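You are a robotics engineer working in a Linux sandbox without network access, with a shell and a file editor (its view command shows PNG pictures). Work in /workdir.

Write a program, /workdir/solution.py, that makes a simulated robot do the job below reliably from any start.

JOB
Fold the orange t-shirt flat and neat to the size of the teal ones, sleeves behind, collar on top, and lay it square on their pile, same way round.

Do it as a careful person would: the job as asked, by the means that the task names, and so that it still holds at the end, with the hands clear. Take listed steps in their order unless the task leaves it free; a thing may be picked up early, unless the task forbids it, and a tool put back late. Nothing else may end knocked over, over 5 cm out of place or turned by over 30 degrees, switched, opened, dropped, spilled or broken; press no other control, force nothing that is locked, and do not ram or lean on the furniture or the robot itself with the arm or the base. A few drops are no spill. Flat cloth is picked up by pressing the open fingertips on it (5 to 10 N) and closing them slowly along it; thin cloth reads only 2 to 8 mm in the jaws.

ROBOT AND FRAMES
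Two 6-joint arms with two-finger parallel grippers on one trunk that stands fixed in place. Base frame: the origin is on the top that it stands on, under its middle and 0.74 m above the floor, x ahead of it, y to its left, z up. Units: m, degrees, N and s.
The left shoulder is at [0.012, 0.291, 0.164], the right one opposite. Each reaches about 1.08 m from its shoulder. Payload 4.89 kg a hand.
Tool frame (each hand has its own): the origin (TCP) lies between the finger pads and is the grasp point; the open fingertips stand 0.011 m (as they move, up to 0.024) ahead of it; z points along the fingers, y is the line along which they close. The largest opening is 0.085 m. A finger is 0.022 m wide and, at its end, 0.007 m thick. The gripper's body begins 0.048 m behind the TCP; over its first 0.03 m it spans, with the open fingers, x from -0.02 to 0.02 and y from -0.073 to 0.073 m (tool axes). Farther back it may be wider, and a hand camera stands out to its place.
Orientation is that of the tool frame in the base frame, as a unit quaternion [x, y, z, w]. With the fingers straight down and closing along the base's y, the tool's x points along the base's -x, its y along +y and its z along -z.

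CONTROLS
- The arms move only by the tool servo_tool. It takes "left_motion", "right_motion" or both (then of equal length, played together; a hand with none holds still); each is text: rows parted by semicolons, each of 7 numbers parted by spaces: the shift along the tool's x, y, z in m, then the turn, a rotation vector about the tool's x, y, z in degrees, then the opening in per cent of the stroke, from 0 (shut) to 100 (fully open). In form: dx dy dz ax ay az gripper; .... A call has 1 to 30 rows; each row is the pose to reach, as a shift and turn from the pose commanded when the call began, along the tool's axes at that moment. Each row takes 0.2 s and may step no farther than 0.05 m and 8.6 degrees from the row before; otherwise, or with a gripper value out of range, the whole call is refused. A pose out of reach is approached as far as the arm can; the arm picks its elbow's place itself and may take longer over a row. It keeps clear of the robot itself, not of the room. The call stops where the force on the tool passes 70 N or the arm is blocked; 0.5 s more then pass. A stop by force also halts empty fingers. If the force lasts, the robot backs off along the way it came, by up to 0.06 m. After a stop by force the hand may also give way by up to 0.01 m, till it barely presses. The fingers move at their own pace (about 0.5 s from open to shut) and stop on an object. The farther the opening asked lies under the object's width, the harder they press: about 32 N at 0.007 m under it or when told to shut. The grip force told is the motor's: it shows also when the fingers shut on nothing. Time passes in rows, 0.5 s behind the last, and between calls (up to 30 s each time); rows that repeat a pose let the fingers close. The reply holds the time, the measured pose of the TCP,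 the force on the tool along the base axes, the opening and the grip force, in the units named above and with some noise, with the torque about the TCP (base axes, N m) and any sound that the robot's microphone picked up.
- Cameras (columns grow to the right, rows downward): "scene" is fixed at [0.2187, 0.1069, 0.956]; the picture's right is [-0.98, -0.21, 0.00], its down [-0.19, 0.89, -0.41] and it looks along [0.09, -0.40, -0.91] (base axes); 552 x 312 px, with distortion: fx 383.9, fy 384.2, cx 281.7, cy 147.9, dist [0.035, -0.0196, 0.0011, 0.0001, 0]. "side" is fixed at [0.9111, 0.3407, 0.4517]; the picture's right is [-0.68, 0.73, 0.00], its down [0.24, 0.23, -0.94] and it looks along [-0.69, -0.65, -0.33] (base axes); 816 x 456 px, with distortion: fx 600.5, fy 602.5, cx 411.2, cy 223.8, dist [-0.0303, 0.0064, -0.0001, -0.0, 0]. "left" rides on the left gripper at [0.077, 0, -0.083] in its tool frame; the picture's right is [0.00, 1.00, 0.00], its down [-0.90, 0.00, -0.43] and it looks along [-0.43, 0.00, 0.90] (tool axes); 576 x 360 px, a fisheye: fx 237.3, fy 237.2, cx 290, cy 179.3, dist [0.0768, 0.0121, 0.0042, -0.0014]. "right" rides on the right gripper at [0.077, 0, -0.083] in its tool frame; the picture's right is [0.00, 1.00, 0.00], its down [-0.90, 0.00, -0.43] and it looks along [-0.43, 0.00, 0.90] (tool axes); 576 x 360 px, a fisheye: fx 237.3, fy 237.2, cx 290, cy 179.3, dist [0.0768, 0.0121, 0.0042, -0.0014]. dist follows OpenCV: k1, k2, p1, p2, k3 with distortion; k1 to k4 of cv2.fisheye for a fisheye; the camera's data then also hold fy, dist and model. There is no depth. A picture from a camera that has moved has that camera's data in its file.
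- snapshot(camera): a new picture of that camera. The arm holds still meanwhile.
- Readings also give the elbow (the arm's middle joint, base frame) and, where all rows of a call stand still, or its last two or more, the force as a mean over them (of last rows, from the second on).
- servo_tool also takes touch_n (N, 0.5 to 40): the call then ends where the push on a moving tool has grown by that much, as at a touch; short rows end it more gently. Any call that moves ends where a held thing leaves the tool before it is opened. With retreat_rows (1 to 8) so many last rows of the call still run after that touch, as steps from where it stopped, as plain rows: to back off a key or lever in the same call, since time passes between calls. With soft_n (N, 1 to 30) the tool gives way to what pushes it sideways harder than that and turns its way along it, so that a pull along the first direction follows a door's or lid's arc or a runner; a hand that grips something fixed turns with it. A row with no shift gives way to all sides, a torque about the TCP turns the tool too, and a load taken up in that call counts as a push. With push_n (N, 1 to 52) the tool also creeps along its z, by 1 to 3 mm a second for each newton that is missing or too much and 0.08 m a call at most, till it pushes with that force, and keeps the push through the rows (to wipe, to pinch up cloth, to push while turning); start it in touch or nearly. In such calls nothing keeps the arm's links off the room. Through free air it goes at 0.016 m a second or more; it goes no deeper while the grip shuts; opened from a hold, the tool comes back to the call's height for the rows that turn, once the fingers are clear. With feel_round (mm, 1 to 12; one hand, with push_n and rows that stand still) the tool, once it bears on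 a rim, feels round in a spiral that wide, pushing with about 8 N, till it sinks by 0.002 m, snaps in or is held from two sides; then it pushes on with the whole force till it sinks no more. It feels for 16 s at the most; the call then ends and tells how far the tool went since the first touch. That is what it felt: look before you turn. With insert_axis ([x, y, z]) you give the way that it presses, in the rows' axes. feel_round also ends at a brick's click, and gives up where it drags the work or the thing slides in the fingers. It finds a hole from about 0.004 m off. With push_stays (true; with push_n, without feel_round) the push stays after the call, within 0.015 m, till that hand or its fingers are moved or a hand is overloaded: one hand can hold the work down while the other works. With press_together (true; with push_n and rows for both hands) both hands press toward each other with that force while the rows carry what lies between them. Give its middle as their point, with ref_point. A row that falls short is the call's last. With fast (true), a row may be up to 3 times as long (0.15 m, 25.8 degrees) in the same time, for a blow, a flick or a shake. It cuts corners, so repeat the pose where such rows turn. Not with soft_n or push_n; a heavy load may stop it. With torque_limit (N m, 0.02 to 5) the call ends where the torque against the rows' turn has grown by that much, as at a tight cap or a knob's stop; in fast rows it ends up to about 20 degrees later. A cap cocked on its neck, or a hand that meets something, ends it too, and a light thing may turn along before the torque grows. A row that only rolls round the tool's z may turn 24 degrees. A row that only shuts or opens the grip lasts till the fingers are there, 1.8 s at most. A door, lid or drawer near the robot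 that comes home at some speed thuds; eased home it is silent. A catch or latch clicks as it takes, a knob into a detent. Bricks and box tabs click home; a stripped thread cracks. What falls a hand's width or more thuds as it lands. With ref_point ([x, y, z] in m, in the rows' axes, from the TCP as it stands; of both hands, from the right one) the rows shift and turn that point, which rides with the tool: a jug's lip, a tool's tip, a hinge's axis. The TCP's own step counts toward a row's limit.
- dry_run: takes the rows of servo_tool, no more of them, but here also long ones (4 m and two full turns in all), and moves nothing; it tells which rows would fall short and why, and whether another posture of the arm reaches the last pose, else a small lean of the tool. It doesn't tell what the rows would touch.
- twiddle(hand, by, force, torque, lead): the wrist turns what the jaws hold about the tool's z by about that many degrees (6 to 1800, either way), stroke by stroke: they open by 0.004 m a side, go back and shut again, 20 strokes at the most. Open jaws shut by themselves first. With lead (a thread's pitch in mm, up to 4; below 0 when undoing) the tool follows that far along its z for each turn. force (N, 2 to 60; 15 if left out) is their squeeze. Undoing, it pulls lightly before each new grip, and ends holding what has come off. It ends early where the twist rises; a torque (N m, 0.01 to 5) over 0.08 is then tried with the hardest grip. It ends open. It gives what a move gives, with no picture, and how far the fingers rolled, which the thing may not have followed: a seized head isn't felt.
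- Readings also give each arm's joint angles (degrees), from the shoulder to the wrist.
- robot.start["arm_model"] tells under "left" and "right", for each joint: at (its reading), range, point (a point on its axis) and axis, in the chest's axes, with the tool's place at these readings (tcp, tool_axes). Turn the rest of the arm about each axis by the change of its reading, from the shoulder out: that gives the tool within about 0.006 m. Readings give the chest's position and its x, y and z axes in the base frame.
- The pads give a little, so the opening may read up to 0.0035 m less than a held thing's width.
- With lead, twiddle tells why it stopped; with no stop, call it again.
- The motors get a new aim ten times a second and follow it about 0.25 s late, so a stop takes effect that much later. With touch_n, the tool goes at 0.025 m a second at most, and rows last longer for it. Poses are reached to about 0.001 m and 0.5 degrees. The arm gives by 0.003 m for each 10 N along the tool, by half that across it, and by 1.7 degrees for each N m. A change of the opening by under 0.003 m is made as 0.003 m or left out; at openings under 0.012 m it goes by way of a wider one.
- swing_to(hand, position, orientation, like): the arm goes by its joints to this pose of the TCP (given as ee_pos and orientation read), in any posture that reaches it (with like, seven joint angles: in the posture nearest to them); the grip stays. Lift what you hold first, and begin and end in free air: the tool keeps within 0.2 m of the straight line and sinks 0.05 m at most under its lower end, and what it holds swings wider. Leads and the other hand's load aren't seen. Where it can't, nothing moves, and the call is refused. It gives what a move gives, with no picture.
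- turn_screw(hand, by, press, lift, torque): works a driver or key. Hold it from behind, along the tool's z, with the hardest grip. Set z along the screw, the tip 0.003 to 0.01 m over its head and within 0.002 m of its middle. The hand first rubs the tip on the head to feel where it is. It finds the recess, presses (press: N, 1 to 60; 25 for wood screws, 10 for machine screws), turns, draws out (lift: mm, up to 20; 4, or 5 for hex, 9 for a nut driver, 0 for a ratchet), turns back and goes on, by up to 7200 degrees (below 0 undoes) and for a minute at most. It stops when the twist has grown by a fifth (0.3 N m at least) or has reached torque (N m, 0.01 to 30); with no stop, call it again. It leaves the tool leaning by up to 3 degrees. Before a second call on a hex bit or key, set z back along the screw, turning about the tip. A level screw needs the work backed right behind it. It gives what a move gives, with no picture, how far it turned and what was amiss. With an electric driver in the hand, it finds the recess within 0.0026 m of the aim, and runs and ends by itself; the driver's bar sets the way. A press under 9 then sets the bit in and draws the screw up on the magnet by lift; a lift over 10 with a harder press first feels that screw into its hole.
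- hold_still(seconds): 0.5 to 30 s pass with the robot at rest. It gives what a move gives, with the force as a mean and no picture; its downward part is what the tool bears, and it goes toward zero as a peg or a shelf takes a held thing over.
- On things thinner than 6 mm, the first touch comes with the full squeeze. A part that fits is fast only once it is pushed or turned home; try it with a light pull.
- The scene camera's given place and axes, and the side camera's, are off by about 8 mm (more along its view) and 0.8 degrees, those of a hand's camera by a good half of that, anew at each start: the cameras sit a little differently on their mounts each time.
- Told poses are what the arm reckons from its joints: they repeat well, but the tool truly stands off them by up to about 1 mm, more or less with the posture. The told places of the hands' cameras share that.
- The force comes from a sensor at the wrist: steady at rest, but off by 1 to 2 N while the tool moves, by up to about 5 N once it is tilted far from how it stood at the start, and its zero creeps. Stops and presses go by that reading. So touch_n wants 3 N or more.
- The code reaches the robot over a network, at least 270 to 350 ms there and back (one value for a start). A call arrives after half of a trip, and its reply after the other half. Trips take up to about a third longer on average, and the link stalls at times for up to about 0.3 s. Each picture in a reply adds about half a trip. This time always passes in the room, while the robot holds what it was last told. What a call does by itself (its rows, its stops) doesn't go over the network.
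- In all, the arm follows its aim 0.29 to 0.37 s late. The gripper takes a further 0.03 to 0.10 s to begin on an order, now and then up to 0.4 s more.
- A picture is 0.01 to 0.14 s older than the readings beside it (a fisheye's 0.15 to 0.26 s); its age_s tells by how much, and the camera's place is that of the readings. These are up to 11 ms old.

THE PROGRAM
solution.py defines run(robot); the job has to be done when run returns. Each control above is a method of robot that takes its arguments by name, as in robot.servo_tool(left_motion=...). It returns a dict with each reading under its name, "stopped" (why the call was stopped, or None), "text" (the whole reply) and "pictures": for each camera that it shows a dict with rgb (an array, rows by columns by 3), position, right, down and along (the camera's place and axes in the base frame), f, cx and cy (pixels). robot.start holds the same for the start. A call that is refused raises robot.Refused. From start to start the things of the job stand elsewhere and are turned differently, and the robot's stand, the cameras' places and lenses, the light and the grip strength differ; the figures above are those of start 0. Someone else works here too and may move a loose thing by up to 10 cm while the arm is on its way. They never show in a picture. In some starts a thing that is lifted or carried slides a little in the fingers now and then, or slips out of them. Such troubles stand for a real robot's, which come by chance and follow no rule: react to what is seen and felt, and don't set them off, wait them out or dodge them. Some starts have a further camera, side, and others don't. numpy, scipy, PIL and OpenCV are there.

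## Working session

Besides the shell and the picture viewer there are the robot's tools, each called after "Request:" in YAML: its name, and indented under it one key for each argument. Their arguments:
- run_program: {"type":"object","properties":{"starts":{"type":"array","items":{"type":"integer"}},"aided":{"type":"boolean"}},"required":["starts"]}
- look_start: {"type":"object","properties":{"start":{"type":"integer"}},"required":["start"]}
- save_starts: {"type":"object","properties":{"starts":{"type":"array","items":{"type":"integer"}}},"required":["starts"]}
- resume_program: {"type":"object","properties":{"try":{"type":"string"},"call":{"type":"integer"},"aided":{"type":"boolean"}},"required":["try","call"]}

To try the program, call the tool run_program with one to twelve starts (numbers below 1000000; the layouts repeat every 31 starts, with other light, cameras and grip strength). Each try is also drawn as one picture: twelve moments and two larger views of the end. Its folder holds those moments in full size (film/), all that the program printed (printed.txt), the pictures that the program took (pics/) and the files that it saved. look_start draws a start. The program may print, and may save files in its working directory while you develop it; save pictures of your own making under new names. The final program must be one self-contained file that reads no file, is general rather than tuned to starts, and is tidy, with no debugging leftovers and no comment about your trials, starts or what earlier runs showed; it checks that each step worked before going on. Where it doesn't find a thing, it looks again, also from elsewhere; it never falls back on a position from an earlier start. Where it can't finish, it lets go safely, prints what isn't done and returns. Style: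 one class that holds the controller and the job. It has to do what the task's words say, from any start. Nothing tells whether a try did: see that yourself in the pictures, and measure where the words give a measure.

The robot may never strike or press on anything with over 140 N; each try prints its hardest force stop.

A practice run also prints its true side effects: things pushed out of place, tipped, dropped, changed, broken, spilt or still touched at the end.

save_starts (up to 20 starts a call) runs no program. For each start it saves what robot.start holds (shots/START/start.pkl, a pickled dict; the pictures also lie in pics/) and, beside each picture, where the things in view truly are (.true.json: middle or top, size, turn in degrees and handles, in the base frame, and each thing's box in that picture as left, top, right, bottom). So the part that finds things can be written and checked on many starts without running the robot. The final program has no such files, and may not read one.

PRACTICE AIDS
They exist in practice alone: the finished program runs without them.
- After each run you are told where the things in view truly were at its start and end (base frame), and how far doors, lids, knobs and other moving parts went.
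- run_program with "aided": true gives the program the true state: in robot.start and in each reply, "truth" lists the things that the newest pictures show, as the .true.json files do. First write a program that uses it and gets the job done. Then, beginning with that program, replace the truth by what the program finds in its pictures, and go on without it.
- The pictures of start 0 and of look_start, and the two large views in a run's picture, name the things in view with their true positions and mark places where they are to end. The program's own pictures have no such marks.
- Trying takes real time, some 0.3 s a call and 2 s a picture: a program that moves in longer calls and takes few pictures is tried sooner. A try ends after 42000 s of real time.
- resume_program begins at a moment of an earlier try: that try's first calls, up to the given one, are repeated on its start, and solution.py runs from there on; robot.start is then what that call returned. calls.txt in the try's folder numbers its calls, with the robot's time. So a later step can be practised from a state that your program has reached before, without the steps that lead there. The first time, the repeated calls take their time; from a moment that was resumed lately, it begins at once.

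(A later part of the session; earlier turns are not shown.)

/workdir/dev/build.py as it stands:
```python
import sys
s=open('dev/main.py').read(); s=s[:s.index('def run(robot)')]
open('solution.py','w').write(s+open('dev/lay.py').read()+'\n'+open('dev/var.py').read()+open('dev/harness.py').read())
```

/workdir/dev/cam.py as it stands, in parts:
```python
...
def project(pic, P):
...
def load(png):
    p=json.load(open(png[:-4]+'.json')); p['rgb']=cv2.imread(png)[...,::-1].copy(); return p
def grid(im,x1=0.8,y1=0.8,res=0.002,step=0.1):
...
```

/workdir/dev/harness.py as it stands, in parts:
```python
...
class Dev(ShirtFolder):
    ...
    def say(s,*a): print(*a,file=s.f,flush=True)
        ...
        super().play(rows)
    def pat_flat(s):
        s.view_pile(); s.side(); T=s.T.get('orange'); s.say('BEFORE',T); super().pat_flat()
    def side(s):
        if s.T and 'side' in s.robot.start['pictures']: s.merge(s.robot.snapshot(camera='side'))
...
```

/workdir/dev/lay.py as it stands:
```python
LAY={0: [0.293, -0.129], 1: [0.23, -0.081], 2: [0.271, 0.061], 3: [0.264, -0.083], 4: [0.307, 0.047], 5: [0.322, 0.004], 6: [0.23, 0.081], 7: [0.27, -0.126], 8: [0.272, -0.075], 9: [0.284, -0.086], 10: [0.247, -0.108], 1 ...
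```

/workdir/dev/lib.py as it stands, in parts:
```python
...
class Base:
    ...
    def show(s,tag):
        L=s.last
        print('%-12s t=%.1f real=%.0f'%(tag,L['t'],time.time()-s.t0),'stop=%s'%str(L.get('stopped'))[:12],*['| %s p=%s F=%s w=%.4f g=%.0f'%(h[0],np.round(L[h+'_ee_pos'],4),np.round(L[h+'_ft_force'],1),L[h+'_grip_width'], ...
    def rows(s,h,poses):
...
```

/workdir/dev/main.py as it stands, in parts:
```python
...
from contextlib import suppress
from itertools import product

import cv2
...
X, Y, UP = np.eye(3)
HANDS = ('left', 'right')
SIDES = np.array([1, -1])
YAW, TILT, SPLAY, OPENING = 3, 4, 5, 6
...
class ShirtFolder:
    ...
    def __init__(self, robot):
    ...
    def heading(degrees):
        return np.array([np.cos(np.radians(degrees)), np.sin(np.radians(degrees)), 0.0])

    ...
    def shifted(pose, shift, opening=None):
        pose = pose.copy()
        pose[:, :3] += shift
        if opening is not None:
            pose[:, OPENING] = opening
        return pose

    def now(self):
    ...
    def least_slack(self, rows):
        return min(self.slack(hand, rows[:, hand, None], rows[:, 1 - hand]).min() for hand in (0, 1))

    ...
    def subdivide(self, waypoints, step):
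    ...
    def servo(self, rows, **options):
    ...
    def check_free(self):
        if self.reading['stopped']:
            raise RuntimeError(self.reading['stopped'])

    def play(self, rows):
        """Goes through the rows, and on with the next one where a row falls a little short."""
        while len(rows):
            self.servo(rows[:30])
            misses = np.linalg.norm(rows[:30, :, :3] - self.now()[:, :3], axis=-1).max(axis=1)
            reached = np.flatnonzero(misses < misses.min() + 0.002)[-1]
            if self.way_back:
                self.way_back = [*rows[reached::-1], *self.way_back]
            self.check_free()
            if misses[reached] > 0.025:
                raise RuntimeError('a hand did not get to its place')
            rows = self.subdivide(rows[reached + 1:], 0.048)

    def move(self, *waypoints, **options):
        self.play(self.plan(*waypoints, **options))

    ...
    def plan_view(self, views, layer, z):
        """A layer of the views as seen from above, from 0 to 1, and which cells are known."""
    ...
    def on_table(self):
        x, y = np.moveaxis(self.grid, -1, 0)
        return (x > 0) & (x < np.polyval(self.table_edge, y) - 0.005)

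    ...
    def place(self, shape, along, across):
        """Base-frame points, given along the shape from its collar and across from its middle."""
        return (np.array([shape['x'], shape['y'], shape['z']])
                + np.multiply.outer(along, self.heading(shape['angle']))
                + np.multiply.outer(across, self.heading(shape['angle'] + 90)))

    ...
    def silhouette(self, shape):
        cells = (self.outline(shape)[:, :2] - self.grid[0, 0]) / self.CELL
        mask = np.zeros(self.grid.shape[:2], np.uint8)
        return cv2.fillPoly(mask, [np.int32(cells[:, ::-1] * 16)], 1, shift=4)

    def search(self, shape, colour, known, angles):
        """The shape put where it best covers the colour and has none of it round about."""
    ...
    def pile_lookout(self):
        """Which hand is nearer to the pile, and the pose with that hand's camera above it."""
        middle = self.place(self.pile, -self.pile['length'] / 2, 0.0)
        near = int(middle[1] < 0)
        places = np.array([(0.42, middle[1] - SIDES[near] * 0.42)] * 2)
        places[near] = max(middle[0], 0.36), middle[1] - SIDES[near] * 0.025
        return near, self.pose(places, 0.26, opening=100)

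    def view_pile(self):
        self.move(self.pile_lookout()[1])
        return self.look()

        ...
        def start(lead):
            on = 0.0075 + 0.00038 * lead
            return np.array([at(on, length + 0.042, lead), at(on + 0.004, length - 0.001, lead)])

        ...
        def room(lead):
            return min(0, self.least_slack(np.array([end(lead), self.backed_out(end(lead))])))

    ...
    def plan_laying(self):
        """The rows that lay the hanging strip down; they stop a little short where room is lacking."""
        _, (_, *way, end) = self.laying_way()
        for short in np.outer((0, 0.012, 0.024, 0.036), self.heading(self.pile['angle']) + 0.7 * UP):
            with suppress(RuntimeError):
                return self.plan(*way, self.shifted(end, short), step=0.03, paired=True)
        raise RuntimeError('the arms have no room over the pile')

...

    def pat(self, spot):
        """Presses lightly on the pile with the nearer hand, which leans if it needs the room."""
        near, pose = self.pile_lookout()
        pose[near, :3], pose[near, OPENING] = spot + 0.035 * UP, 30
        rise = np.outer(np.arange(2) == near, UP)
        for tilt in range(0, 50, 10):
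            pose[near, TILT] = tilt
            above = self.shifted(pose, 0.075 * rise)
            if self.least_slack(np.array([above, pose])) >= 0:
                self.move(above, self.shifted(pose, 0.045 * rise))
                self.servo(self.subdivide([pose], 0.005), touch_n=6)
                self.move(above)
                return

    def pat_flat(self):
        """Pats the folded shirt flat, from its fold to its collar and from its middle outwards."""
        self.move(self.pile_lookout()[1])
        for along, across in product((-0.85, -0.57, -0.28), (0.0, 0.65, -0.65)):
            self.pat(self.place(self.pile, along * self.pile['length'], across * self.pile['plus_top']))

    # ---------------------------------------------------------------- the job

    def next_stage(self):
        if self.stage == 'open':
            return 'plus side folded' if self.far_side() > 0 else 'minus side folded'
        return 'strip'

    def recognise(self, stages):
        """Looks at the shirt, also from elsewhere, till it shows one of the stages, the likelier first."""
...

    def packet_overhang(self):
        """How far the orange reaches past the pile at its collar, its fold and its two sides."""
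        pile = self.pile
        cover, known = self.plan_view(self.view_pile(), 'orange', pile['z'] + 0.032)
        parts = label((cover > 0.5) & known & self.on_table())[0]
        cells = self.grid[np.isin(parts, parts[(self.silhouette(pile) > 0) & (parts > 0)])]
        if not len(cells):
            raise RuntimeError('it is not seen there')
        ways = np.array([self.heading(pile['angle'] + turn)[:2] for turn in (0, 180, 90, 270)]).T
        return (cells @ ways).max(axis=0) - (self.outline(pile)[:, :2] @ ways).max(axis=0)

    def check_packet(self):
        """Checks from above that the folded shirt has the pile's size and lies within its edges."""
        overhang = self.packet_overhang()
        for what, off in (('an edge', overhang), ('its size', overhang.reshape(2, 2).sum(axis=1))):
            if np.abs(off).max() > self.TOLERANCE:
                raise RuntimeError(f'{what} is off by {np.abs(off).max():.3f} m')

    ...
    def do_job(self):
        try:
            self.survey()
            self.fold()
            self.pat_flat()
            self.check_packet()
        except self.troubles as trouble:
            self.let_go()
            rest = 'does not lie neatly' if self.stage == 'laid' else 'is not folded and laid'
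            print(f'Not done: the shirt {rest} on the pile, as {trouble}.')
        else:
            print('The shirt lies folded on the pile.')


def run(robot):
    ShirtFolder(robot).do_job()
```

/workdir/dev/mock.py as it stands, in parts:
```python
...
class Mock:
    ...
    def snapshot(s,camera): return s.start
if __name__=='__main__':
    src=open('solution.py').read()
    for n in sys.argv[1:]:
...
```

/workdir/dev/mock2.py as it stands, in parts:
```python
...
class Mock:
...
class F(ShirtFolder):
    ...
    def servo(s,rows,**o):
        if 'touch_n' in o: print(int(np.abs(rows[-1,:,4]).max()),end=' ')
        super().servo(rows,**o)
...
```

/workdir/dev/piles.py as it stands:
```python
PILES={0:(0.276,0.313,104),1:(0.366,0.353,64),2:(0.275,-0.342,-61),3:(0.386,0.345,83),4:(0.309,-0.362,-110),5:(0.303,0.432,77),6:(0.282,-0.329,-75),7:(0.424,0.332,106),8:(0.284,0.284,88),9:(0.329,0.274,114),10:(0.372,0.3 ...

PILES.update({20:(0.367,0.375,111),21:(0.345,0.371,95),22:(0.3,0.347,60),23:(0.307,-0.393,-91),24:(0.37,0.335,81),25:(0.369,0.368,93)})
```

View /workdir/dev/a.png

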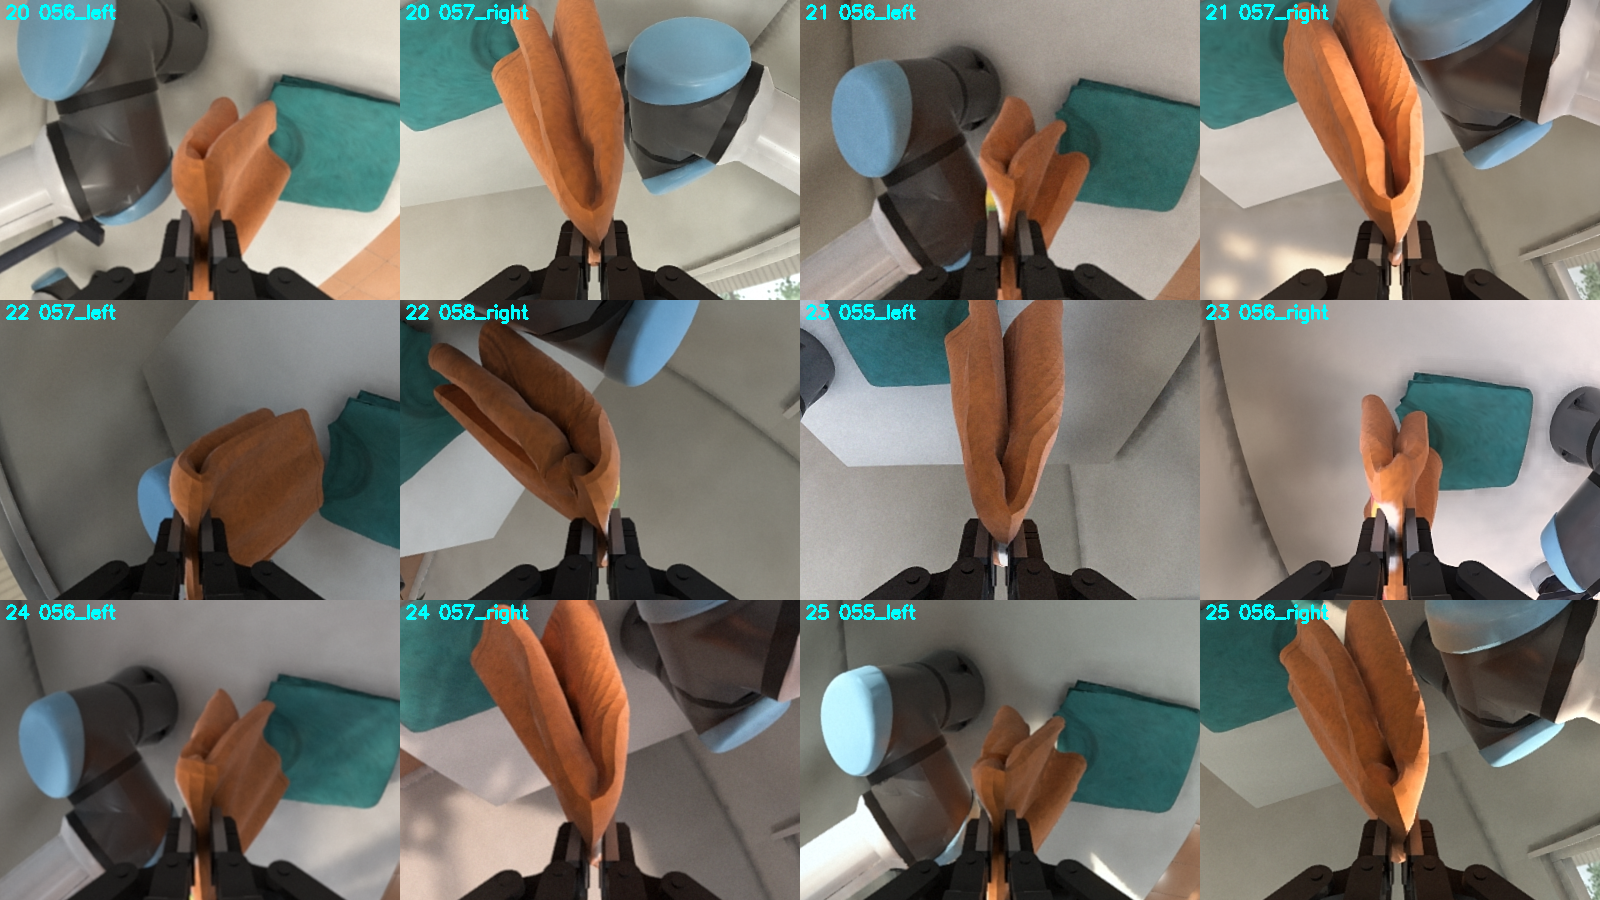

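```bash
cd /workdir && cat > dev/res1.py <<'E'

def run(robot):
    s=ShirtFolder.__new__(ShirtFolder)
    try: s.__init__(robot)
    except Exception as e:
        print('init',repr(e))
    s.bases=[np.array([0.06,0.42,0.164]),np.array([0.06,-0.42,0.164])] if not hasattr(s,'bases') else s.bases
    s.openings=np.zeros(2); s.way_back=[]; s.ahead=np.inf
    a=150; c=np.array([0.3,0.347,0.031])+0.11*s.heading(a)
    s.pile=dict(x=c[0],y=c[1],z=0.031,angle=a,scale=1,length=0.222,**dict.fromkeys(s.CUTS,0.09))
    def snap():
        for c in ('side','scene'): robot.snapshot(camera=c)
    snap(); rows=s.plan_laying(); print(len(rows),s.now().round(3),[s.reading[h+'_grip_width'] for h in HANDS])
    for part in np.array_split(rows,3):
        s.play(part); snap()
E
python3 - <<'E'
s=open('dev/main.py').read(); s=s[:s.index('def run(robot)')]
open('solution.py','w').write(s+open('dev/res1.py').read())
E
```

```text
(no output)
```

Request:
resume_program:
  try: "035_start22"
  call: 45
  aided: true

```text
start 22: the program ran to its end; ended at 106 s after 11 calls; force stops 0; side effects: rainbow tee is still touched; picture: runs/036_start22/film.png
truly, at the start (base frame, m): orange t-shirt middle [0.297, -0.129, 0.002], its own corners (two of the hem, then the upper outer ends) [[0.507, 0.063, 0.002], [0.182, 0.132, 0.002], [0.026, -0.189, 0.003], [0.52, -0.293, 0.003]], the middle of its top edge [0.255, -0.328, 0.002], 100% lying open
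truly, at the end (base frame, m): orange t-shirt middle [0.309, 0.343, 0.059], its own corners (two of the hem, then the upper outer ends) [[0.205, 0.366, 0.053], [0.264, 0.392, 0.059], [0.241, 0.318, 0.067], [0.297, 0.405, 0.064]], the middle of its top edge [0.217, 0.406, 0.077], 25% lying open; folded teal t-shirt middle [0.3, 0.347, 0.031], turned 60.0 degrees; folded teal t-shirt middle [0.307, 0.349, 0.01], turned 57.0 degrees
12 [[   0.245    0.429    0.303   58.931   45.039    4.095    0.   ]
 [   0.197    0.35     0.303 -121.047   45.235   38.876    0.   ]] [0.0068, 0.0052]
```

```bash
cd /workdir && ls runs/036_start22/pics | grep png | tr '\n' ' '; python3 - <<'E'
import cv2,glob,numpy as np,sys
sys.path.insert(0,'dev')
from cam import *
rows=[]
for c in ('side','scene'):
    ims=[]
    for f in sorted(glob.glob(f'runs/036_start22/pics/*_{c}.png'))[-4:]:
        p=load(f); P=np.array([0.25,0.37,0.15]); u,v=project(p,P); r=int(p['f']*0.2/np.linalg.norm(P-p['position']))
        im=cv2.copyMakeBorder(cv2.imread(f),300,300,300,300,0)[int(v)-r+300:int(v)+r+300,int(u)-r+300:int(u)+r+300]
        ims.append(cv2.resize(im,(380,380),interpolation=cv2.INTER_CUBIC))
    rows.append(np.hstack(ims))
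cv2.imwrite('dev/a.png',np.vstack(rows))
E
```

```text
059_right.png 060_side.png 061_scene.png 063_side.png 064_scene.png 066_side.png 067_scene.png 069_side.png 070_scene.png 
```

View /workdir/dev/a.png

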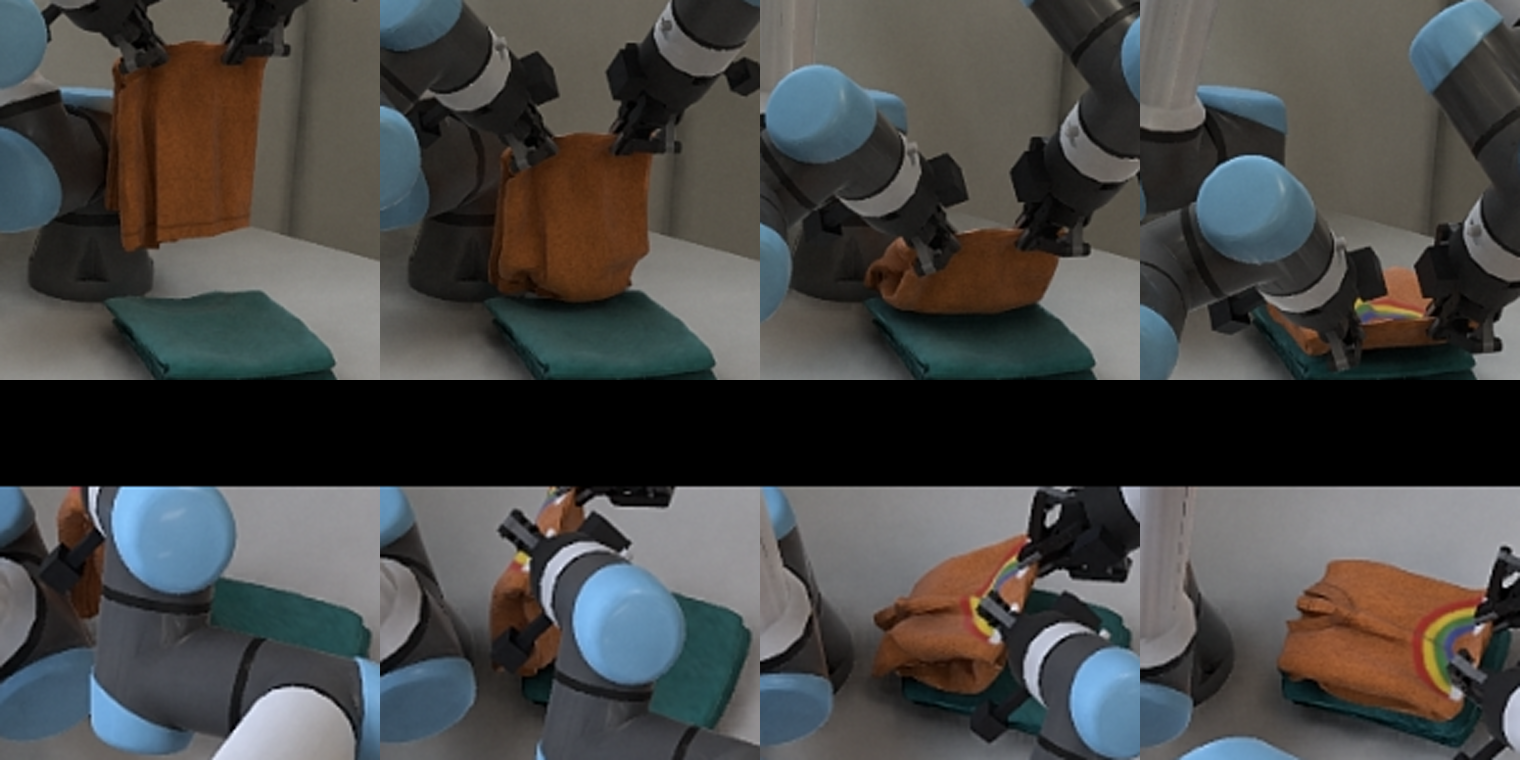

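```bash
cd /workdir && cp dev/main.py solution.py && cat > dev/w4.py <<'E'
import re,glob,sys,numpy as np
for d in sorted([d for a in sys.argv[1:] for d in glob.glob(f'runs/{a}_*')],key=lambda d:int(d.split('start')[1])%31):
    n=int(d.split('start')[1]); T=open(d+'/log.txt').read()
    L=[(m[0],np.round(1000*np.array(eval(m[1])),1).tolist()) for m in re.findall(r't\S+ (\w+) \[\[.*?\]\] w (\[.*?\])',T)]
    k=max(i for i,l in enumerate(L) if l[0]=='pinch')
    r=re.search(r'RESULT \S+ top (\S+) cor (\[\[.*?\]\]) neck (\[.*?\])',T)
    if not r: print(d,'none'); continue
    c=np.array(eval(r[2]))*1000; b=re.search(r"BEFORE.*'top_z': ([\d.]+)",T); va=re.search(r'variant \d+ (.*)',T); ch=re.search(r'CHOSEN (.*)',T)
    print(d[5:8],'L%-2d'%(n%31),*[l[1] for l in L[k:k+2]+L[k+3:k+4]],'Wfold %.0f Wtop %.0f'%(abs(c[0,1]-c[1,1]),abs(c[2,1]-c[3,1])),'z',b[1] if b else '',r[1],ch[1],va[1])
E
python3 dev/w4.py 031 033 034
```

```text
033 L0  [7.3, 6.4] [7.3, 6.4] [6.8, 5.3] Wfold 162 Wtop 198 z 0.086 0.071 44 45 {}
034 L0  [7.0, 8.1] [7.0, 7.0] [6.7, 6.3] Wfold 152 Wtop 208 z 0.084 0.073 44 45 {}
031 L2  [7.9, 7.9] [6.8, 7.2] [6.8, 7.2] Wfold 169 Wtop 181 z  0.085 0 45 {'LAST': 14}
033 L2  [6.4, 7.2] [6.0, 7.2] [5.6, 6.8] Wfold 163 Wtop 169 z 0.086 0.078 0 50 {}
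031 L4  [7.3, 7.7] [7.3, 7.7] [6.3, 6.6] Wfold 158 Wtop 171 z  0.082 0 25 {'LAST': 14}
033 L4  [7.3, 6.9] [6.9, 6.9] [6.3, 5.9] Wfold 168 Wtop 173 z 0.085 0.075 0 25 {}
031 L5  [7.1, 7.1] [7.1, 6.8] [6.8, 6.5] Wfold 156 Wtop 188 z  0.082 44 45 {'LAST': 14}
033 L6  [7.7, 7.2] [7.2, 7.2] [6.7, 6.7] Wfold 170 Wtop 187 z 0.092 0.078 0 35 {}
033 L7  [7.1, 6.9] [6.9, 6.9] [6.9, 6.4] Wfold 180 Wtop 191 z 0.08 0.071 14 25 {}
034 L7  [9.5, 6.4] [9.5, 6.4] [8.4, 5.9] Wfold 167 Wtop 207 z 0.075 0.073 14 30 {}
033 L8  [7.2, 6.5] [7.2, 6.1] [6.5, 5.7] Wfold 165 Wtop 188 z 0.082 0.074 44 45 {}
034 L8  [7.0, 5.2] [6.7, 5.2] [6.3, 4.8] Wfold 179 Wtop 190 z 0.079 0.072 44 45 {}
031 L9  [8.4, 8.4] [8.4, 7.6] [7.6, 5.2] Wfold 166 Wtop 177 z  0.081 34 45 {'LAST': 21}
033 L11 [6.7, 6.7] [6.7, 6.7] [6.5, 6.0] Wfold 179 Wtop 198 z 0.079 0.072 25 45 {}
033 L14 [8.3, 7.5] [7.5, 7.3] [7.3, 6.8] Wfold 160 Wtop 195 z 0.077 0.072 45 45 {}
034 L14 [6.3, 6.9] [6.3, 6.9] [6.0, 6.3] Wfold 172 Wtop 206 z 0.074 0.069 44 45 {}
033 L15 [6.5, 6.8] [6.0, 6.5] [5.6, 5.3] Wfold 169 Wtop 191 z 0.082 0.073 45 40 {}
033 L16 [7.2, 7.2] [7.2, 7.2] [6.8, 6.8] Wfold 162 Wtop 192 z 0.078 0.073 24 20 {}
034 L16 [6.8, 5.8] [6.8, 5.8] [6.8, 5.8] Wfold 173 Wtop 176 z 0.078 0.07 24 20 {}
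031 L18 [8.0, 8.0] [5.6, 8.0] [5.6, 7.6] Wfold 155 Wtop 179 z  0.084 14 5 {'LAST': 21}
033 L18 [6.0, 7.6] [6.0, 7.6] [5.2, 7.2] Wfold 166 Wtop 206 z 0.082 0.071 14 5 {}
031 L19 [6.8, 7.7] [6.8, 6.8] [6.8, 6.8] Wfold 183 Wtop 198 z  0.081 44 45 {'LAST': 21}
033 L19 [7.5, 7.2] [7.5, 7.2] [7.2, 6.9] Wfold 172 Wtop 191 z 0.085 0.076 44 45 {}
034 L19 [7.6, 8.3] [7.2, 7.9] [7.2, 7.2] Wfold 171 Wtop 178 z 0.089 0.079 44 45 {}
```

```bash
cd /workdir && cat > dev/res2.py <<'E'

class R(ShirtFolder):
    def spread(s, spot, o0, o1, force=4, side=0.0):
        near, pose = s.pile_lookout()
        pose[near, :3], pose[near, OPENING] = spot + 0.035 * UP, o0
        pose[near, YAW] = (s.pile['angle'] + 90) % 180 - 90
        rise = np.outer(np.arange(2) == near, UP)
        for lean in range(0, 50, 10):
            pose[near, SPLAY] = lean
            above = s.shifted(pose, 0.075 * rise)
            if s.least_slack(np.array([above, pose])) >= 0:
                s.move(above, s.shifted(pose, 0.045 * rise))
                s.servo(s.subdivide([pose], 0.005), touch_n=force)
                here=s.now(); print(lean,here[near,2].round(3),s.reading[HANDS[near]+'_ft_force'],end=' ')
                rows=[]
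                for o in np.linspace(o0,o1,5)[1:]:
                    r=here.copy(); r[near,OPENING]=o; rows.append(r)
                s.servo(np.array(rows)); print(s.reading[HANDS[near]+'_ft_force'])
                above[near,OPENING]=o1
                s.move(above)
                return
def run(robot):
    s=R(robot); s.ahead=np.inf
    c0=np.mean([s.reading[h+'_ee_pos'][:2] for h in HANDS],0)
    x,y,yaw=PILE; a=yaw+90; c=np.array([x,y,0.031])+0.11*s.heading(a)
    s.pile=dict(x=c[0],y=c[1],z=0.031,angle=a,scale=1,length=0.222,**dict.fromkeys(s.CUTS,0.09))
    s.view_pile()
    for al in (-0.8,-0.55,-0.3): s.spread(s.place(s.pile,al*0.222,0.0),35,80)
    s.view_pile()
    s.pat_flat()
    s.view_pile()
E
cat > dev/b2.py <<'E'
import sys; sys.path.insert(0,'dev')
from piles import PILES
s=open('dev/main.py').read(); s=s[:s.index('def run(robot)')]
open('solution.py','w').write(s+f'PILE={PILES[int(sys.argv[1])%31]}\n'+open('dev/res2.py').read())
E
python3 dev/b2.py 22
cat > dev/seq.py <<'E'
import sys; sys.path.insert(0,'dev')
from cam import *
from piles import PILES
# seq.py N RUN... : the last N pictures above the pile, in the pile's frame, one row a try
rows=[]; H=0.15; res=0.001
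for d in sorted(d for a in sys.argv[2:] for d in glob.glob(f'runs/{a}_start*')):
    n=int(d.split('start')[1]); x,y,yaw=PILES[n%31]; a=np.radians(yaw+90); u=np.array([np.cos(a),np.sin(a),0]); v=np.cross([0,0,1],u); c=np.array([x,y,0.061]); ims=[]
    for f in sorted(glob.glob(d+'/pics/*_'+('left' if y>0 else 'right')+'.png'))[-int(sys.argv[1]):]:
        p=load(f); g=np.arange(H,-H,-res); A,B=np.meshgrid(g,g,indexing='ij'); P=c+A[...,None]*u+B[...,None]*v; P[...,2]=np.interp(A,[-0.1,0.06,0.11],[0.063,0.06,0.047])
        U,V=project(p,P); im=cv2.remap(p['rgb'],U.astype(np.float32),V.astype(np.float32),cv2.INTER_CUBIC)
        im=np.uint8(np.clip(im*(205/np.percentile(im[90:150,120:200,0],50)),0,255))
        cv2.rectangle(im,(int((H-0.0945)/res),int((H-0.1145)/res)),(int((H+0.0945)/res),int((H+0.1145)/res)),(0,0,255),1)
        cv2.putText(im,d[5:],(32,28),0,0.5,(255,255,0),2); ims.append(im[15:-15,25:-25])
    rows.append(np.hstack(ims))
if len(rows)>2:
    if len(rows)%2: rows.append(rows[0]*0)
    rows=[np.hstack(rows[i:i+2]) for i in range(0,len(rows),2)]
cv2.imwrite('dev/a.png',np.vstack(rows)[...,::-1])
E
```

```text
(no output)
```

Request:
resume_program:
  try: "035_start22"
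  call: 48
  aided: true

```text
start 22: the simulator could not run this start; take another
```

```bash
cd /workdir && python3 dev/seq.py 3 037
```

```text
(no output)
```

View /workdir/dev/a.png

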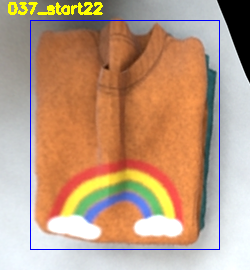

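```bash
cd /workdir && ls -R runs/037_start22 | head -30; cat runs/037_start22/printed.txt runs/037_start22/calls.txt 2>/dev/null | tail -12
```

```text
runs/037_start22:
pics
printed.txt
solution.py

runs/037_start22/pics:
067_left.json
067_left.png
068_right.json
068_right.png
```

```bash
cd /workdir && cp dev/main.py solution.py && cat > dev/t9.py <<'E'
import sys; sys.path.insert(0,'dev')
from mock2 import *
from piles import PILES
PILE=PILES[22]
exec(open('dev/res2.py').read())
m=Mock(14,PILE)
for h in HANDS: m.st[h+'_ft_force']=[0,0,0]
o=m.servo_tool
def st(**k):
    r=o(**k); f=ShirtFolder(m); f.reading=r; print(m.calls,len(k['left_motion'].split(';')),f.now()[0,:6].round(2))
    if m.calls>12: raise SystemExit
    return r
m.servo_tool=st
run(m)
E
timeout 100 python3 dev/t9.py; ls -la --time-style=full-iso runs/037_start22 runs/037_start22/pics runs/036_start22/film.png; python3 - <<'E'
import pickle
s=pickle.load(open('/workdir/shots/14/start.pkl','rb')); print(s['arm_model']['left']['range'])
E
```

```text
1 13 [ 0.36  0.32  0.26 90.    0.    0.  ]
2 19 [  0.36   0.31   0.11 -30.    -0.     0.  ]
3 9 [  0.36   0.31   0.07 -30.    -0.     0.  ]
0 0.066 [0, 0, 0] 4 4 [  0.36   0.31   0.07 -30.    -0.     0.  ]
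[0, 0, 0]
5 2 [  0.36   0.31   0.14 -30.    -0.     0.  ]
6 3 [  0.31   0.34   0.11 -30.    -0.    10.  ]
7 9 [  0.31   0.34   0.07 -30.    -0.    10.  ]
10 0.066 [0, 0, 0] 8 4 [  0.31   0.34   0.07 -30.    -0.    10.  ]
[0, 0, 0]
9 2 [  0.31   0.34   0.14 -30.    -0.    10.  ]
10 3 [  0.26   0.37   0.11 -30.    -0.    20.  ]
11 9 [  0.26   0.37   0.07 -30.    -0.    20.  ]
20 0.066 [0, 0, 0] 12 4 [  0.26   0.37   0.07 -30.    -0.    20.  ]
[0, 0, 0]
13 2 [  0.26   0.37   0.14 -30.    -0.    20.  ]
-rw-r--r-- 1 agent agent 1299565 1970-01-01 00:00:00.000000000 +0000 runs/036_start22/film.png

runs/037_start22:
total 2616
drwxr-xr-x   4 agent agent    4096 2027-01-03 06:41:55.865356304 +0000 .
drwxr-xr-x 204 agent agent   12288 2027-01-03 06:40:06.057361236 +0000 ..
drwxr-xr-x   2 agent agent 2605056 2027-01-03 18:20:06.984770031 +0000 .link
drwxr-xr-x   2 agent agent    4096 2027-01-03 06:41:57.050247991 +0000 pics
-rw-r--r--   1 agent agent       0 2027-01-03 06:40:06.391243039 +0000 printed.txt
-rw-r--r--   1 agent agent   48068 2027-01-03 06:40:06.068016804 +0000 solution.py

runs/037_start22/pics:
total 528
drwxr-xr-x 2 agent agent   4096 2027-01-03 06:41:57.050247991 +0000 .
drwxr-xr-x 4 agent agent   4096 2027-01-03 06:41:55.865356304 +0000 ..
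-rw-r--r-- 1 agent agent    271 1970-01-01 00:00:00.000000000 +0000 067_left.json
-rw-r--r-- 1 agent agent 269047 1970-01-01 00:00:00.000000000 +0000 067_left.png
-rw-r--r-- 1 agent agent    273 1970-01-01 00:00:00.000000000 +0000 068_right.json
-rw-r--r-- 1 agent agent 252506 1970-01-01 00:00:00.000000000 +0000 068_right.png
[[-170.0, 170.0], [-95.0, 112.0], [0.0, 0.0], [2.0, 164.0], [-66.0, 273.0], [-170.0, 170.0], [-175.0, 175.0]]
```

```bash
cd /workdir && df -h . | tail -1 && cat > dev/t10.py <<'E'
import sys; sys.path.insert(0,'dev')
from mock2 import *
from piles import PILES
PILE=PILES[22]
exec(open('dev/res2.py').read())
m=Mock(14,PILE)
for h in HANDS: m.st[h+'_ft_force']=[0,0,0]
o=m.servo_tool; n=[0]
def st(**k):   # the left wrist cannot turn below yaw 5: the call ends at the last row that it reaches
    n[0]+=1
    if n[0]>200: raise SystemExit('ENDLESS')
    keep=dict(m.st); L={h:k[h+'_motion'].split(';') for h in HANDS}
    for c in range(len(L['left']),0,-1):
        m.st=dict(keep); r=o(**{h+'_motion':';'.join(L[h][:c]) for h in HANDS}); f=ShirtFolder(m); f.reading=r
        if f.now()[0,3]>5: return r
    m.st=keep; return dict(keep)
m.servo_tool=st
try: run(m)
except RuntimeError as e: print('gave up after',n[0],'calls:',e)
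E
echo before; timeout 100 python3 dev/t10.py
python3 - <<'E'
s=open('dev/main.py').read()
old=s[s.index("        while len(rows):\n"):s.index("    def move(self")]
new='''        for _ in range(len(rows) + 1):
            if not len(rows):
                return
            self.servo(rows[:30])
            misses = np.linalg.norm(rows[:30, :, :3] - self.now()[:, :3], axis=-1).max(axis=1)
            reached = np.flatnonzero(misses < misses.min() + 0.002)[-1]
            if self.way_back:
                self.way_back = [*rows[reached::-1], *self.way_back]
            self.check_free()
            if misses[reached] > 0.025:
                break
            rows = self.subdivide(rows[reached + 1:], 0.048)
        raise RuntimeError('a hand did not get to its place')

'''
open('dev/main.py','w').write(s.replace(old,new))
E
echo after; timeout 100 python3 dev/t10.py; grep -n "while" dev/main.py; cp dev/main.py solution.py; cp dev/main.py dev/main_v29.py
```

```text
/dev/vda        252G  2.2G   79G   3% /
before
after
gave up after 21 calls: a hand did not get to its placeENDLESS
```

```bash
cd /workdir && python3 - <<'E'
s=open('dev/res2.py').read()
s=s.replace("(s.pile['angle'] + 90) % 180 - 90","(s.pile['angle'] + 90) % 180 - 90 + 180 * SIDES[near]").replace("pose[near, SPLAY] = lean","pose[near, SPLAY] = -lean")
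s=s.replace("class R(ShirtFolder):\n","""class R(ShirtFolder):
    calls=0
    def servo(s,*a,**k):
        s.calls+=1
        if s.calls>120: raise SystemExit('too many calls')
        super().servo(*a,**k)
""")
open('dev/res2.py','w').write(s)
E
timeout 100 python3 dev/t9.py | tail -9; python3 dev/b2.py 22
```

```text
7 9 [ 3.1e-01  3.4e-01  7.0e-02  1.5e+02 -0.0e+00 -1.0e+01]
10 0.066 [0, 0, 0] 8 4 [ 3.1e-01  3.4e-01  7.0e-02  1.5e+02 -0.0e+00 -1.0e+01]
[0, 0, 0]
9 2 [ 3.1e-01  3.4e-01  1.4e-01  1.5e+02 -0.0e+00 -1.0e+01]
10 3 [ 2.6e-01  3.7e-01  1.1e-01  1.5e+02 -0.0e+00 -2.0e+01]
11 9 [ 2.6e-01  3.7e-01  7.0e-02  1.5e+02 -0.0e+00 -2.0e+01]
20 0.066 [0, 0, 0] 12 4 [ 2.6e-01  3.7e-01  7.0e-02  1.5e+02 -0.0e+00 -2.0e+01]
[0, 0, 0]
13 2 [ 2.6e-01  3.7e-01  1.4e-01  1.5e+02 -0.0e+00 -2.0e+01]
```

Request:
resume_program:
  try: "035_start22"
  call: 48
  aided: true

```text
start 22: the program ran to its end; ended at 202 s after 49 calls; force stops 0; side effects: none; picture: runs/038_start22/film.png
truly, at the start (base frame, m): orange t-shirt middle [0.297, -0.129, 0.002], its own corners (two of the hem, then the upper outer ends) [[0.507, 0.063, 0.002], [0.182, 0.132, 0.002], [0.026, -0.189, 0.003], [0.52, -0.293, 0.003]], the middle of its top edge [0.255, -0.328, 0.002], 100% lying open
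truly, at the end (base frame, m): orange t-shirt middle [0.306, 0.342, 0.054], its own corners (two of the hem, then the upper outer ends) [[0.202, 0.366, 0.053], [0.246, 0.398, 0.048], [0.238, 0.314, 0.061], [0.296, 0.402, 0.056]], the middle of its top edge [0.219, 0.407, 0.067], 26% lying open; folded teal t-shirt middle [0.3, 0.347, 0.031], turned 60.0 degrees; folded teal t-shirt middle [0.307, 0.349, 0.01], turned 57.0 degrees
0 0.073 [-0.2, 0.1, 3.7] [0.6, 0.3, 0.5]
10 0.077 [-0.2, -0.1, 2.6] [-0.1, -0.1, 0.6]
20 0.078 [-0.3, -0.2, 3.1] [-0.1, -0.5, 0.5]
```

```bash
cd /workdir && python3 dev/seq.py 3 038
```

```text
(no output)
```

View /workdir/dev/a.png

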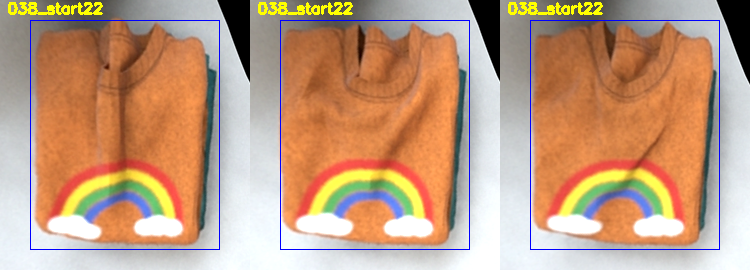

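```bash
cd /workdir && cat > dev/res2.py <<'E'

class R(ShirtFolder):
    calls=0
    def servo(s,*a,**k):
        s.calls+=1
        if s.calls>120: raise SystemExit('too many calls')
        super().servo(*a,**k)
    def pat(s, spot, stroke=0.0, opening=30):
        near, pose = s.pile_lookout()
        pose[near, :3], pose[near, OPENING] = spot + 0.035 * UP, 30
        pose[near, YAW] = (s.pile['angle'] + 90) % 180 - 90 + 180 * SIDES[near]
        which = np.arange(2) == near
        rise = np.outer(which, UP)
        for lean in range(0, 50, 10):
            pose[near, SPLAY] = -lean
            above = s.shifted(pose, 0.075 * rise)
            if s.least_slack(np.array([above, pose])) >= 0:
                s.move(above, s.shifted(pose, 0.045 * rise))
                s.servo(s.subdivide([pose], 0.005), touch_n=6)
                here=s.now(); print(lean,here[near,2].round(3),s.reading[HANDS[near]+'_ft_force'][2],round(stroke,3),end=' ')
                o=np.where(which,opening,100)
                s.servo(np.linspace(here,s.shifted(here,np.outer(which,stroke*s.heading(s.pile['angle']+90)),o),5)[1:]); print(s.reading[HANDS[near]+'_ft_force'],end='|')
                s.move(s.shifted(s.now(),0.06*rise))
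                return
        print('skip',end='|')
    def cells(s):
        pile=s.pile
        cover, known = s.plan_view(s.view_pile(), 'orange', pile['z'] + 0.032)
        parts = label((cover > 0.5) & known & s.on_table())[0]
        c=s.grid[np.isin(parts, parts[(s.silhouette(pile) > 0) & (parts > 0)])]-(pile['x'],pile['y'])
        return c@s.heading(pile['angle'])[:2],c@s.heading(pile['angle']+90)[:2]
def run(robot):
    s=R(robot); s.ahead=np.inf
    x,y,yaw=PILE; a=yaw+90; c=np.array([x,y,0.031])+0.11*s.heading(a)
    s.pile=dict(x=c[0],y=c[1],z=0.031,angle=a,scale=1,length=0.222,**dict.fromkeys(s.CUTS,0.09))
    A,B=s.cells()
    for al in (-0.8,-0.52,-0.24):
        band=B[np.abs(A-al*0.222)<0.015]
        for side in SIDES:
            short=0.09-(side*band).max()
            s.pat(s.place(s.pile,al*0.222,side*0.058),side*np.clip(1.5*(short+0.004),0,0.02))
        s.pat(s.place(s.pile,al*0.222,0.0),opening=75)
    s.view_pile()
E
python3 dev/b2.py 22
```

```text
(no output)
```

Request:
resume_program:
  try: "035_start22"
  call: 48
  aided: true

```text
start 22: the program ran to its end; ended at 191 s after 42 calls; force stops 0; side effects: none; picture: runs/039_start22/film.png
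truly, at the start (base frame, m): orange t-shirt middle [0.297, -0.129, 0.002], its own corners (two of the hem, then the upper outer ends) [[0.507, 0.063, 0.002], [0.182, 0.132, 0.002], [0.026, -0.189, 0.003], [0.52, -0.293, 0.003]], the middle of its top edge [0.255, -0.328, 0.002], 100% lying open
truly, at the end (base frame, m): orange t-shirt middle [0.313, 0.35, 0.054], its own corners (two of the hem, then the upper outer ends) [[0.207, 0.363, 0.045], [0.251, 0.407, 0.046], [0.246, 0.327, 0.066], [0.294, 0.408, 0.056]], the middle of its top edge [0.236, 0.42, 0.043], 27% lying open; folded teal t-shirt middle [0.306, 0.354, 0.031], turned 62.0 degrees; folded teal t-shirt middle [0.313, 0.356, 0.01], turned 59.0 degrees
0 0.076 3.3 0.009 [1.5, 1.7, 2.4]|0 0.074 4.0 -0.02 [-0.7, -1.0, 2.8]|0 0.074 3.9 0.0 [0.3, 0.0, 0.5]|20 0.077 3.4 0.009 [1.1, 0.8, 1.9]|0 0.075 3.9 -0.02 [-0.1, -1.4, 1.3]|10 0.077 4.2 0.0 [-0.1, 0.2, 0.4]|30 0.076 3.8 0.01 [0.3, 0.8, 2.4]|20 0.077 3.7 -0.02 [-0.5, -1.9, 2.0]|30 0.075 4.0 0.0 [-0.4, -0.3, 0.6]|
```

```bash
cd /workdir && python3 dev/b2.py 24
```

```text
(no output)
```

Request:
resume_program:
  try: "035_start24"
  call: 47
  aided: true

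```text
start 24: the program ran to its end; ended at 188 s after 42 calls; force stops 0; side effects: none; picture: runs/040_start24/film.png
truly, at the start (base frame, m): orange t-shirt middle [0.241, -0.068, 0.002], its own corners (two of the hem, then the upper outer ends) [[0.39, 0.175, 0.002], [0.058, 0.151, 0.002], [-0.003, -0.2, 0.003], [0.5, -0.165, 0.003]], the middle of its top edge [0.255, -0.27, 0.002], 100% lying open; folded teal t-shirt middle [0.37, 0.335, 0.031], turned 81.0 degrees; folded teal t-shirt middle [0.373, 0.348, 0.01], turned 79.0 degrees
truly, at the end (base frame, m): orange t-shirt middle [0.383, 0.331, 0.053], its own corners (two of the hem, then the upper outer ends) [[0.296, 0.319, 0.046], [0.305, 0.376, 0.047], [0.311, 0.301, 0.061], [0.339, 0.366, 0.053]], the middle of its top edge [0.277, 0.341, 0.043], 28% lying open; folded teal t-shirt middle [0.373, 0.333, 0.031], turned 81.0 degrees; folded teal t-shirt middle [0.375, 0.347, 0.01], turned 79.0 degrees
0 0.075 3.5 0.015 [-0.1, 1.7, 2.4]|0 0.074 3.2 -0.011 [-0.8, -2.4, 2.7]|0 0.073 4.1 0.0 [0.1, -0.5, 0.8]|0 0.075 3.7 0.002 [0.5, 2.1, 3.4]|0 0.075 3.3 -0.001 [-0.6, -1.1, 3.5]|0 0.076 3.2 0.0 [-0.4, -0.4, 0.6]|10 0.076 4.2 0.003 [-0.4, 1.8, 3.2]|10 0.076 2.9 -0.0 [0.7, -0.6, 2.9]|10 0.075 3.1 0.0 [0.3, 0.3, -0.1]|
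```

```bash
cd /workdir && python3 dev/seq.py 2 039 040; cp dev/main.py solution.py
```

```text
(no output)
```

View /workdir/dev/a.png

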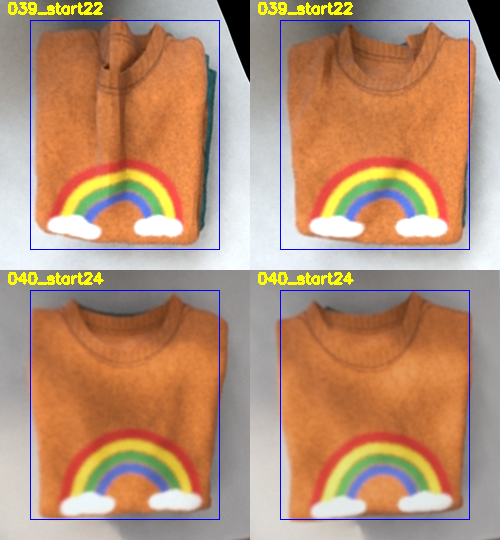

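```bash
cd /workdir && python3 - <<'E'
s=open('dev/main.py').read()
old=s[s.index("    def pat(self, spot):"):s.index("    # ---------------------------------------------------------------- the job")]
new='''    def view_packet(self):
        """The orange cells on the pile, as distances along it from its collar and across its middle."""
        pile = self.pile
        cover, known = self.plan_view(self.view_pile(), 'orange', pile['z'] + 0.032)
        parts = label((cover > 0.5) & known & self.on_table())[0]
        cells = self.grid[np.isin(parts, parts[(self.silhouette(pile) > 0) & (parts > 0)])]
        if not len(cells):
            raise RuntimeError('it is not seen there')
        return [(cells - (pile['x'], pile['y'])) @ self.heading(pile['angle'] + turn)[:2] for turn in (0, 90)]

    def pat(self, along, across, stroke=0.0, spread=0.0):
        """Presses lightly on the pile, then strokes across it or spreads the jaws by that much.

        The nearer hand does it, and leans if it needs the room.
        """
        near, pose = self.pile_lookout()
        pose[near, :3], pose[near, OPENING] = self.place(self.pile, along, across) + 0.035 * UP, 30
        pose[near, YAW] = (self.pile['angle'] + 90) % 180 - 90 + 180 * SIDES[near]
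        rise = np.outer(np.arange(2) == near, UP)
        for lean in range(0, 50, 10):
            pose[near, SPLAY] = -lean
            above = self.shifted(pose, 0.075 * rise)
            if self.least_slack(np.array([above, pose])) >= 0:
                break
        else:
            return
        self.move(above, self.shifted(pose, 0.045 * rise))
        self.servo(self.subdivide([pose], 0.005), touch_n=6)
        end = self.now()
        end[near, :3] += stroke * self.heading(self.pile['angle'] + 90)
        end[near, OPENING] += spread
        self.move(*np.linspace(self.now(), end, 5)[1:], self.shifted(end, 0.06 * rise))

    def smooth_out(self):
        """Pats the folded shirt flat, from its fold to its collar.

        Where it is narrower than the pile, its sides are stroked outwards. The strokes lengthen
        towards the collar, as a pleat that formed while the cloth hung is widest there.
        """
        length, half = self.pile['length'], self.pile['plus_top']
        alongs, acrosses = self.view_packet()
        for share in (0.2, 0.48, 0.76):
            along = (share - 1) * length
            edges = np.outer(SIDES, acrosses[np.abs(alongs - along) < 0.015]).max(axis=1, initial=0)
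            lacks = half + self.CELL - edges
            strokes = (2 * share * np.minimum(lacks, lacks.sum())).clip(0, 0.02)
            for side, stroke in zip(SIDES, strokes):
                self.pat(along, 0.65 * side * half, stroke=side * stroke)
            self.pat(along, 0.0, spread=45)

'''
s=s.replace(old,new)
old=s[s.index("    def packet_overhang(self):"):s.index("    def check_packet(self):")]
new='''    def packet_overhang(self):
        """How far the orange reaches past the pile at its collar, its fold and its two sides."""
        alongs, acrosses = self.view_packet()
        reach = np.array([alongs.max(), -alongs.min(), acrosses.max(), -acrosses.min()])
        return reach - (0, self.pile['length'], self.pile['plus_top'], self.pile['minus_top'])

'''
s=s.replace(old,new).replace("self.pat_flat()","self.smooth_out()").replace("from itertools import product\n","")
open('dev/main.py','w').write(s)
h=open('dev/harness.py').read()
h=h.replace("""    def pat_flat(s):
        s.view_pile(); s.side(); T=s.T.get('orange'); s.say('BEFORE',T); super().pat_flat()
""","""    def pat(s,along,across,stroke=0.0,spread=0.0):
        if not hasattr(s,'patted'): s.patted=1; s.say('BEFORE',s.T.get('orange'))
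        s.say('PAT %.3f %.3f %.3f'%(along,across,stroke)); super().pat(along,across,stroke,spread)
""")
open('dev/harness.py','w').write(h)
m=open('dev/mock2.py').read().replace("np.abs(rows[-1,:,4]).max()","np.abs(rows[-1,:,5]).max()")
open('dev/mock2.py','w').write(m)
E
grep -n product dev/main.py; sed -n '/__main__/,$p' dev/mock2.py; (timeout 500 python3 dev/mock2.py 0 19 5 15 17 14 8 9 2>&1 | sed 's/lay \[.*\]\]\]//' > /tmp/a.txt &  timeout 500 python3 dev/mock2.py 2 4 6 18 16 1 7 2>&1 | sed 's/lay \[.*\]\]\]//' > /tmp/b.txt; wait); cat /tmp/a.txt /tmp/b.txt
```

```text
if __name__=='__main__':
    for n in map(int,sys.argv[1:]):
        m=Mock(n); f=F(m); t=time.time()
        try: f.do_job(); e='ok'
        except RuntimeError as x: e=str(x)+str([q.name for q in traceback.extract_tb(x.__traceback__)])
        print(n,e,'t %.0f calls %d snaps %d cpu %.0f'%(m.st['t'],m.calls,m.snaps,time.time()-t))
   0 10 0 10 20 20 20 40 The shirt lies folded on the pile.
0 ok t 129 calls 53 snaps 24 cpu 14
   0 0 0 10 20 20 30 40 The shirt lies folded on the pile.
19 ok t 128 calls 53 snaps 24 cpu 20
    ['lay_on_pile'] (-0.001, 'other', 0, 0, 12, [0.23, 0.49, 0.29, 76.94, 45.0, -0.0])
   0 0 0 10 0 10 30 0 20 The shirt lies folded on the pile.
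5 ok t 137 calls 57 snaps 26 cpu 15
   0 0 0 0 10 10 20 40 30 The shirt lies folded on the pile.
15 ok t 135 calls 56 snaps 24 cpu 16
   0 0 0 10 0 10 30 20 30 The shirt lies folded on the pile.
17 ok t 134 calls 56 snaps 24 cpu 17
   0 0 0 20 10 10 30 20 30 The shirt lies folded on the pile.
14 ok t 135 calls 57 snaps 24 cpu 13
   0 0 0 10 20 10 20 30 30 The shirt lies folded on the pile.
8 ok t 133 calls 56 snaps 24 cpu 14
   0 0 0 0 10 0 0 30 20 The shirt lies folded on the pile.
9 ok t 135 calls 56 snaps 24 cpu 13
   40 30 30 20 10 20 10 0 0 The shirt lies folded on the pile.
2 ok t 133 calls 56 snaps 24 cpu 16
   20 40 30 0 20 10 0 0 0 The shirt lies folded on the pile.
4 ok t 136 calls 56 snaps 24 cpu 18
   30 30 40 20 10 20 0 0 0 The shirt lies folded on the pile.
6 ok t 134 calls 56 snaps 24 cpu 18
   0 0 0 0 0 0 0 0 0 The shirt lies folded on the pile.
18 ok t 137 calls 57 snaps 26 cpu 14
   0 0 0 0 0 0 0 30 20 The shirt lies folded on the pile.
16 ok t 136 calls 56 snaps 24 cpu 18
   0 0 0 0 0 0 10 0 10 The shirt lies folded on the pile.
1 ok t 134 calls 56 snaps 24 cpu 16
   0 0 0 0 0 0 0 0 0 The shirt lies folded on the pile.
7 ok t 136 calls 56 snaps 24 cpu 16
```

```bash
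cd /workdir && sed -i 's/for lean in range(0, 50, 10):/for lean in range(0, 60, 10):/' dev/main.py && timeout 300 python3 dev/mock2.py 0 19 2>&1 | sed 's/lay \[.*\]\]\]//'; python3 dev/build.py
```

```text
   0 10 0 10 20 20 20 40 The shirt lies folded on the pile.
0 ok t 129 calls 53 snaps 24 cpu 21
   0 0 0 10 20 20 30 50 40 The shirt lies folded on the pile.
19 ok t 134 calls 56 snaps 24 cpu 24
```

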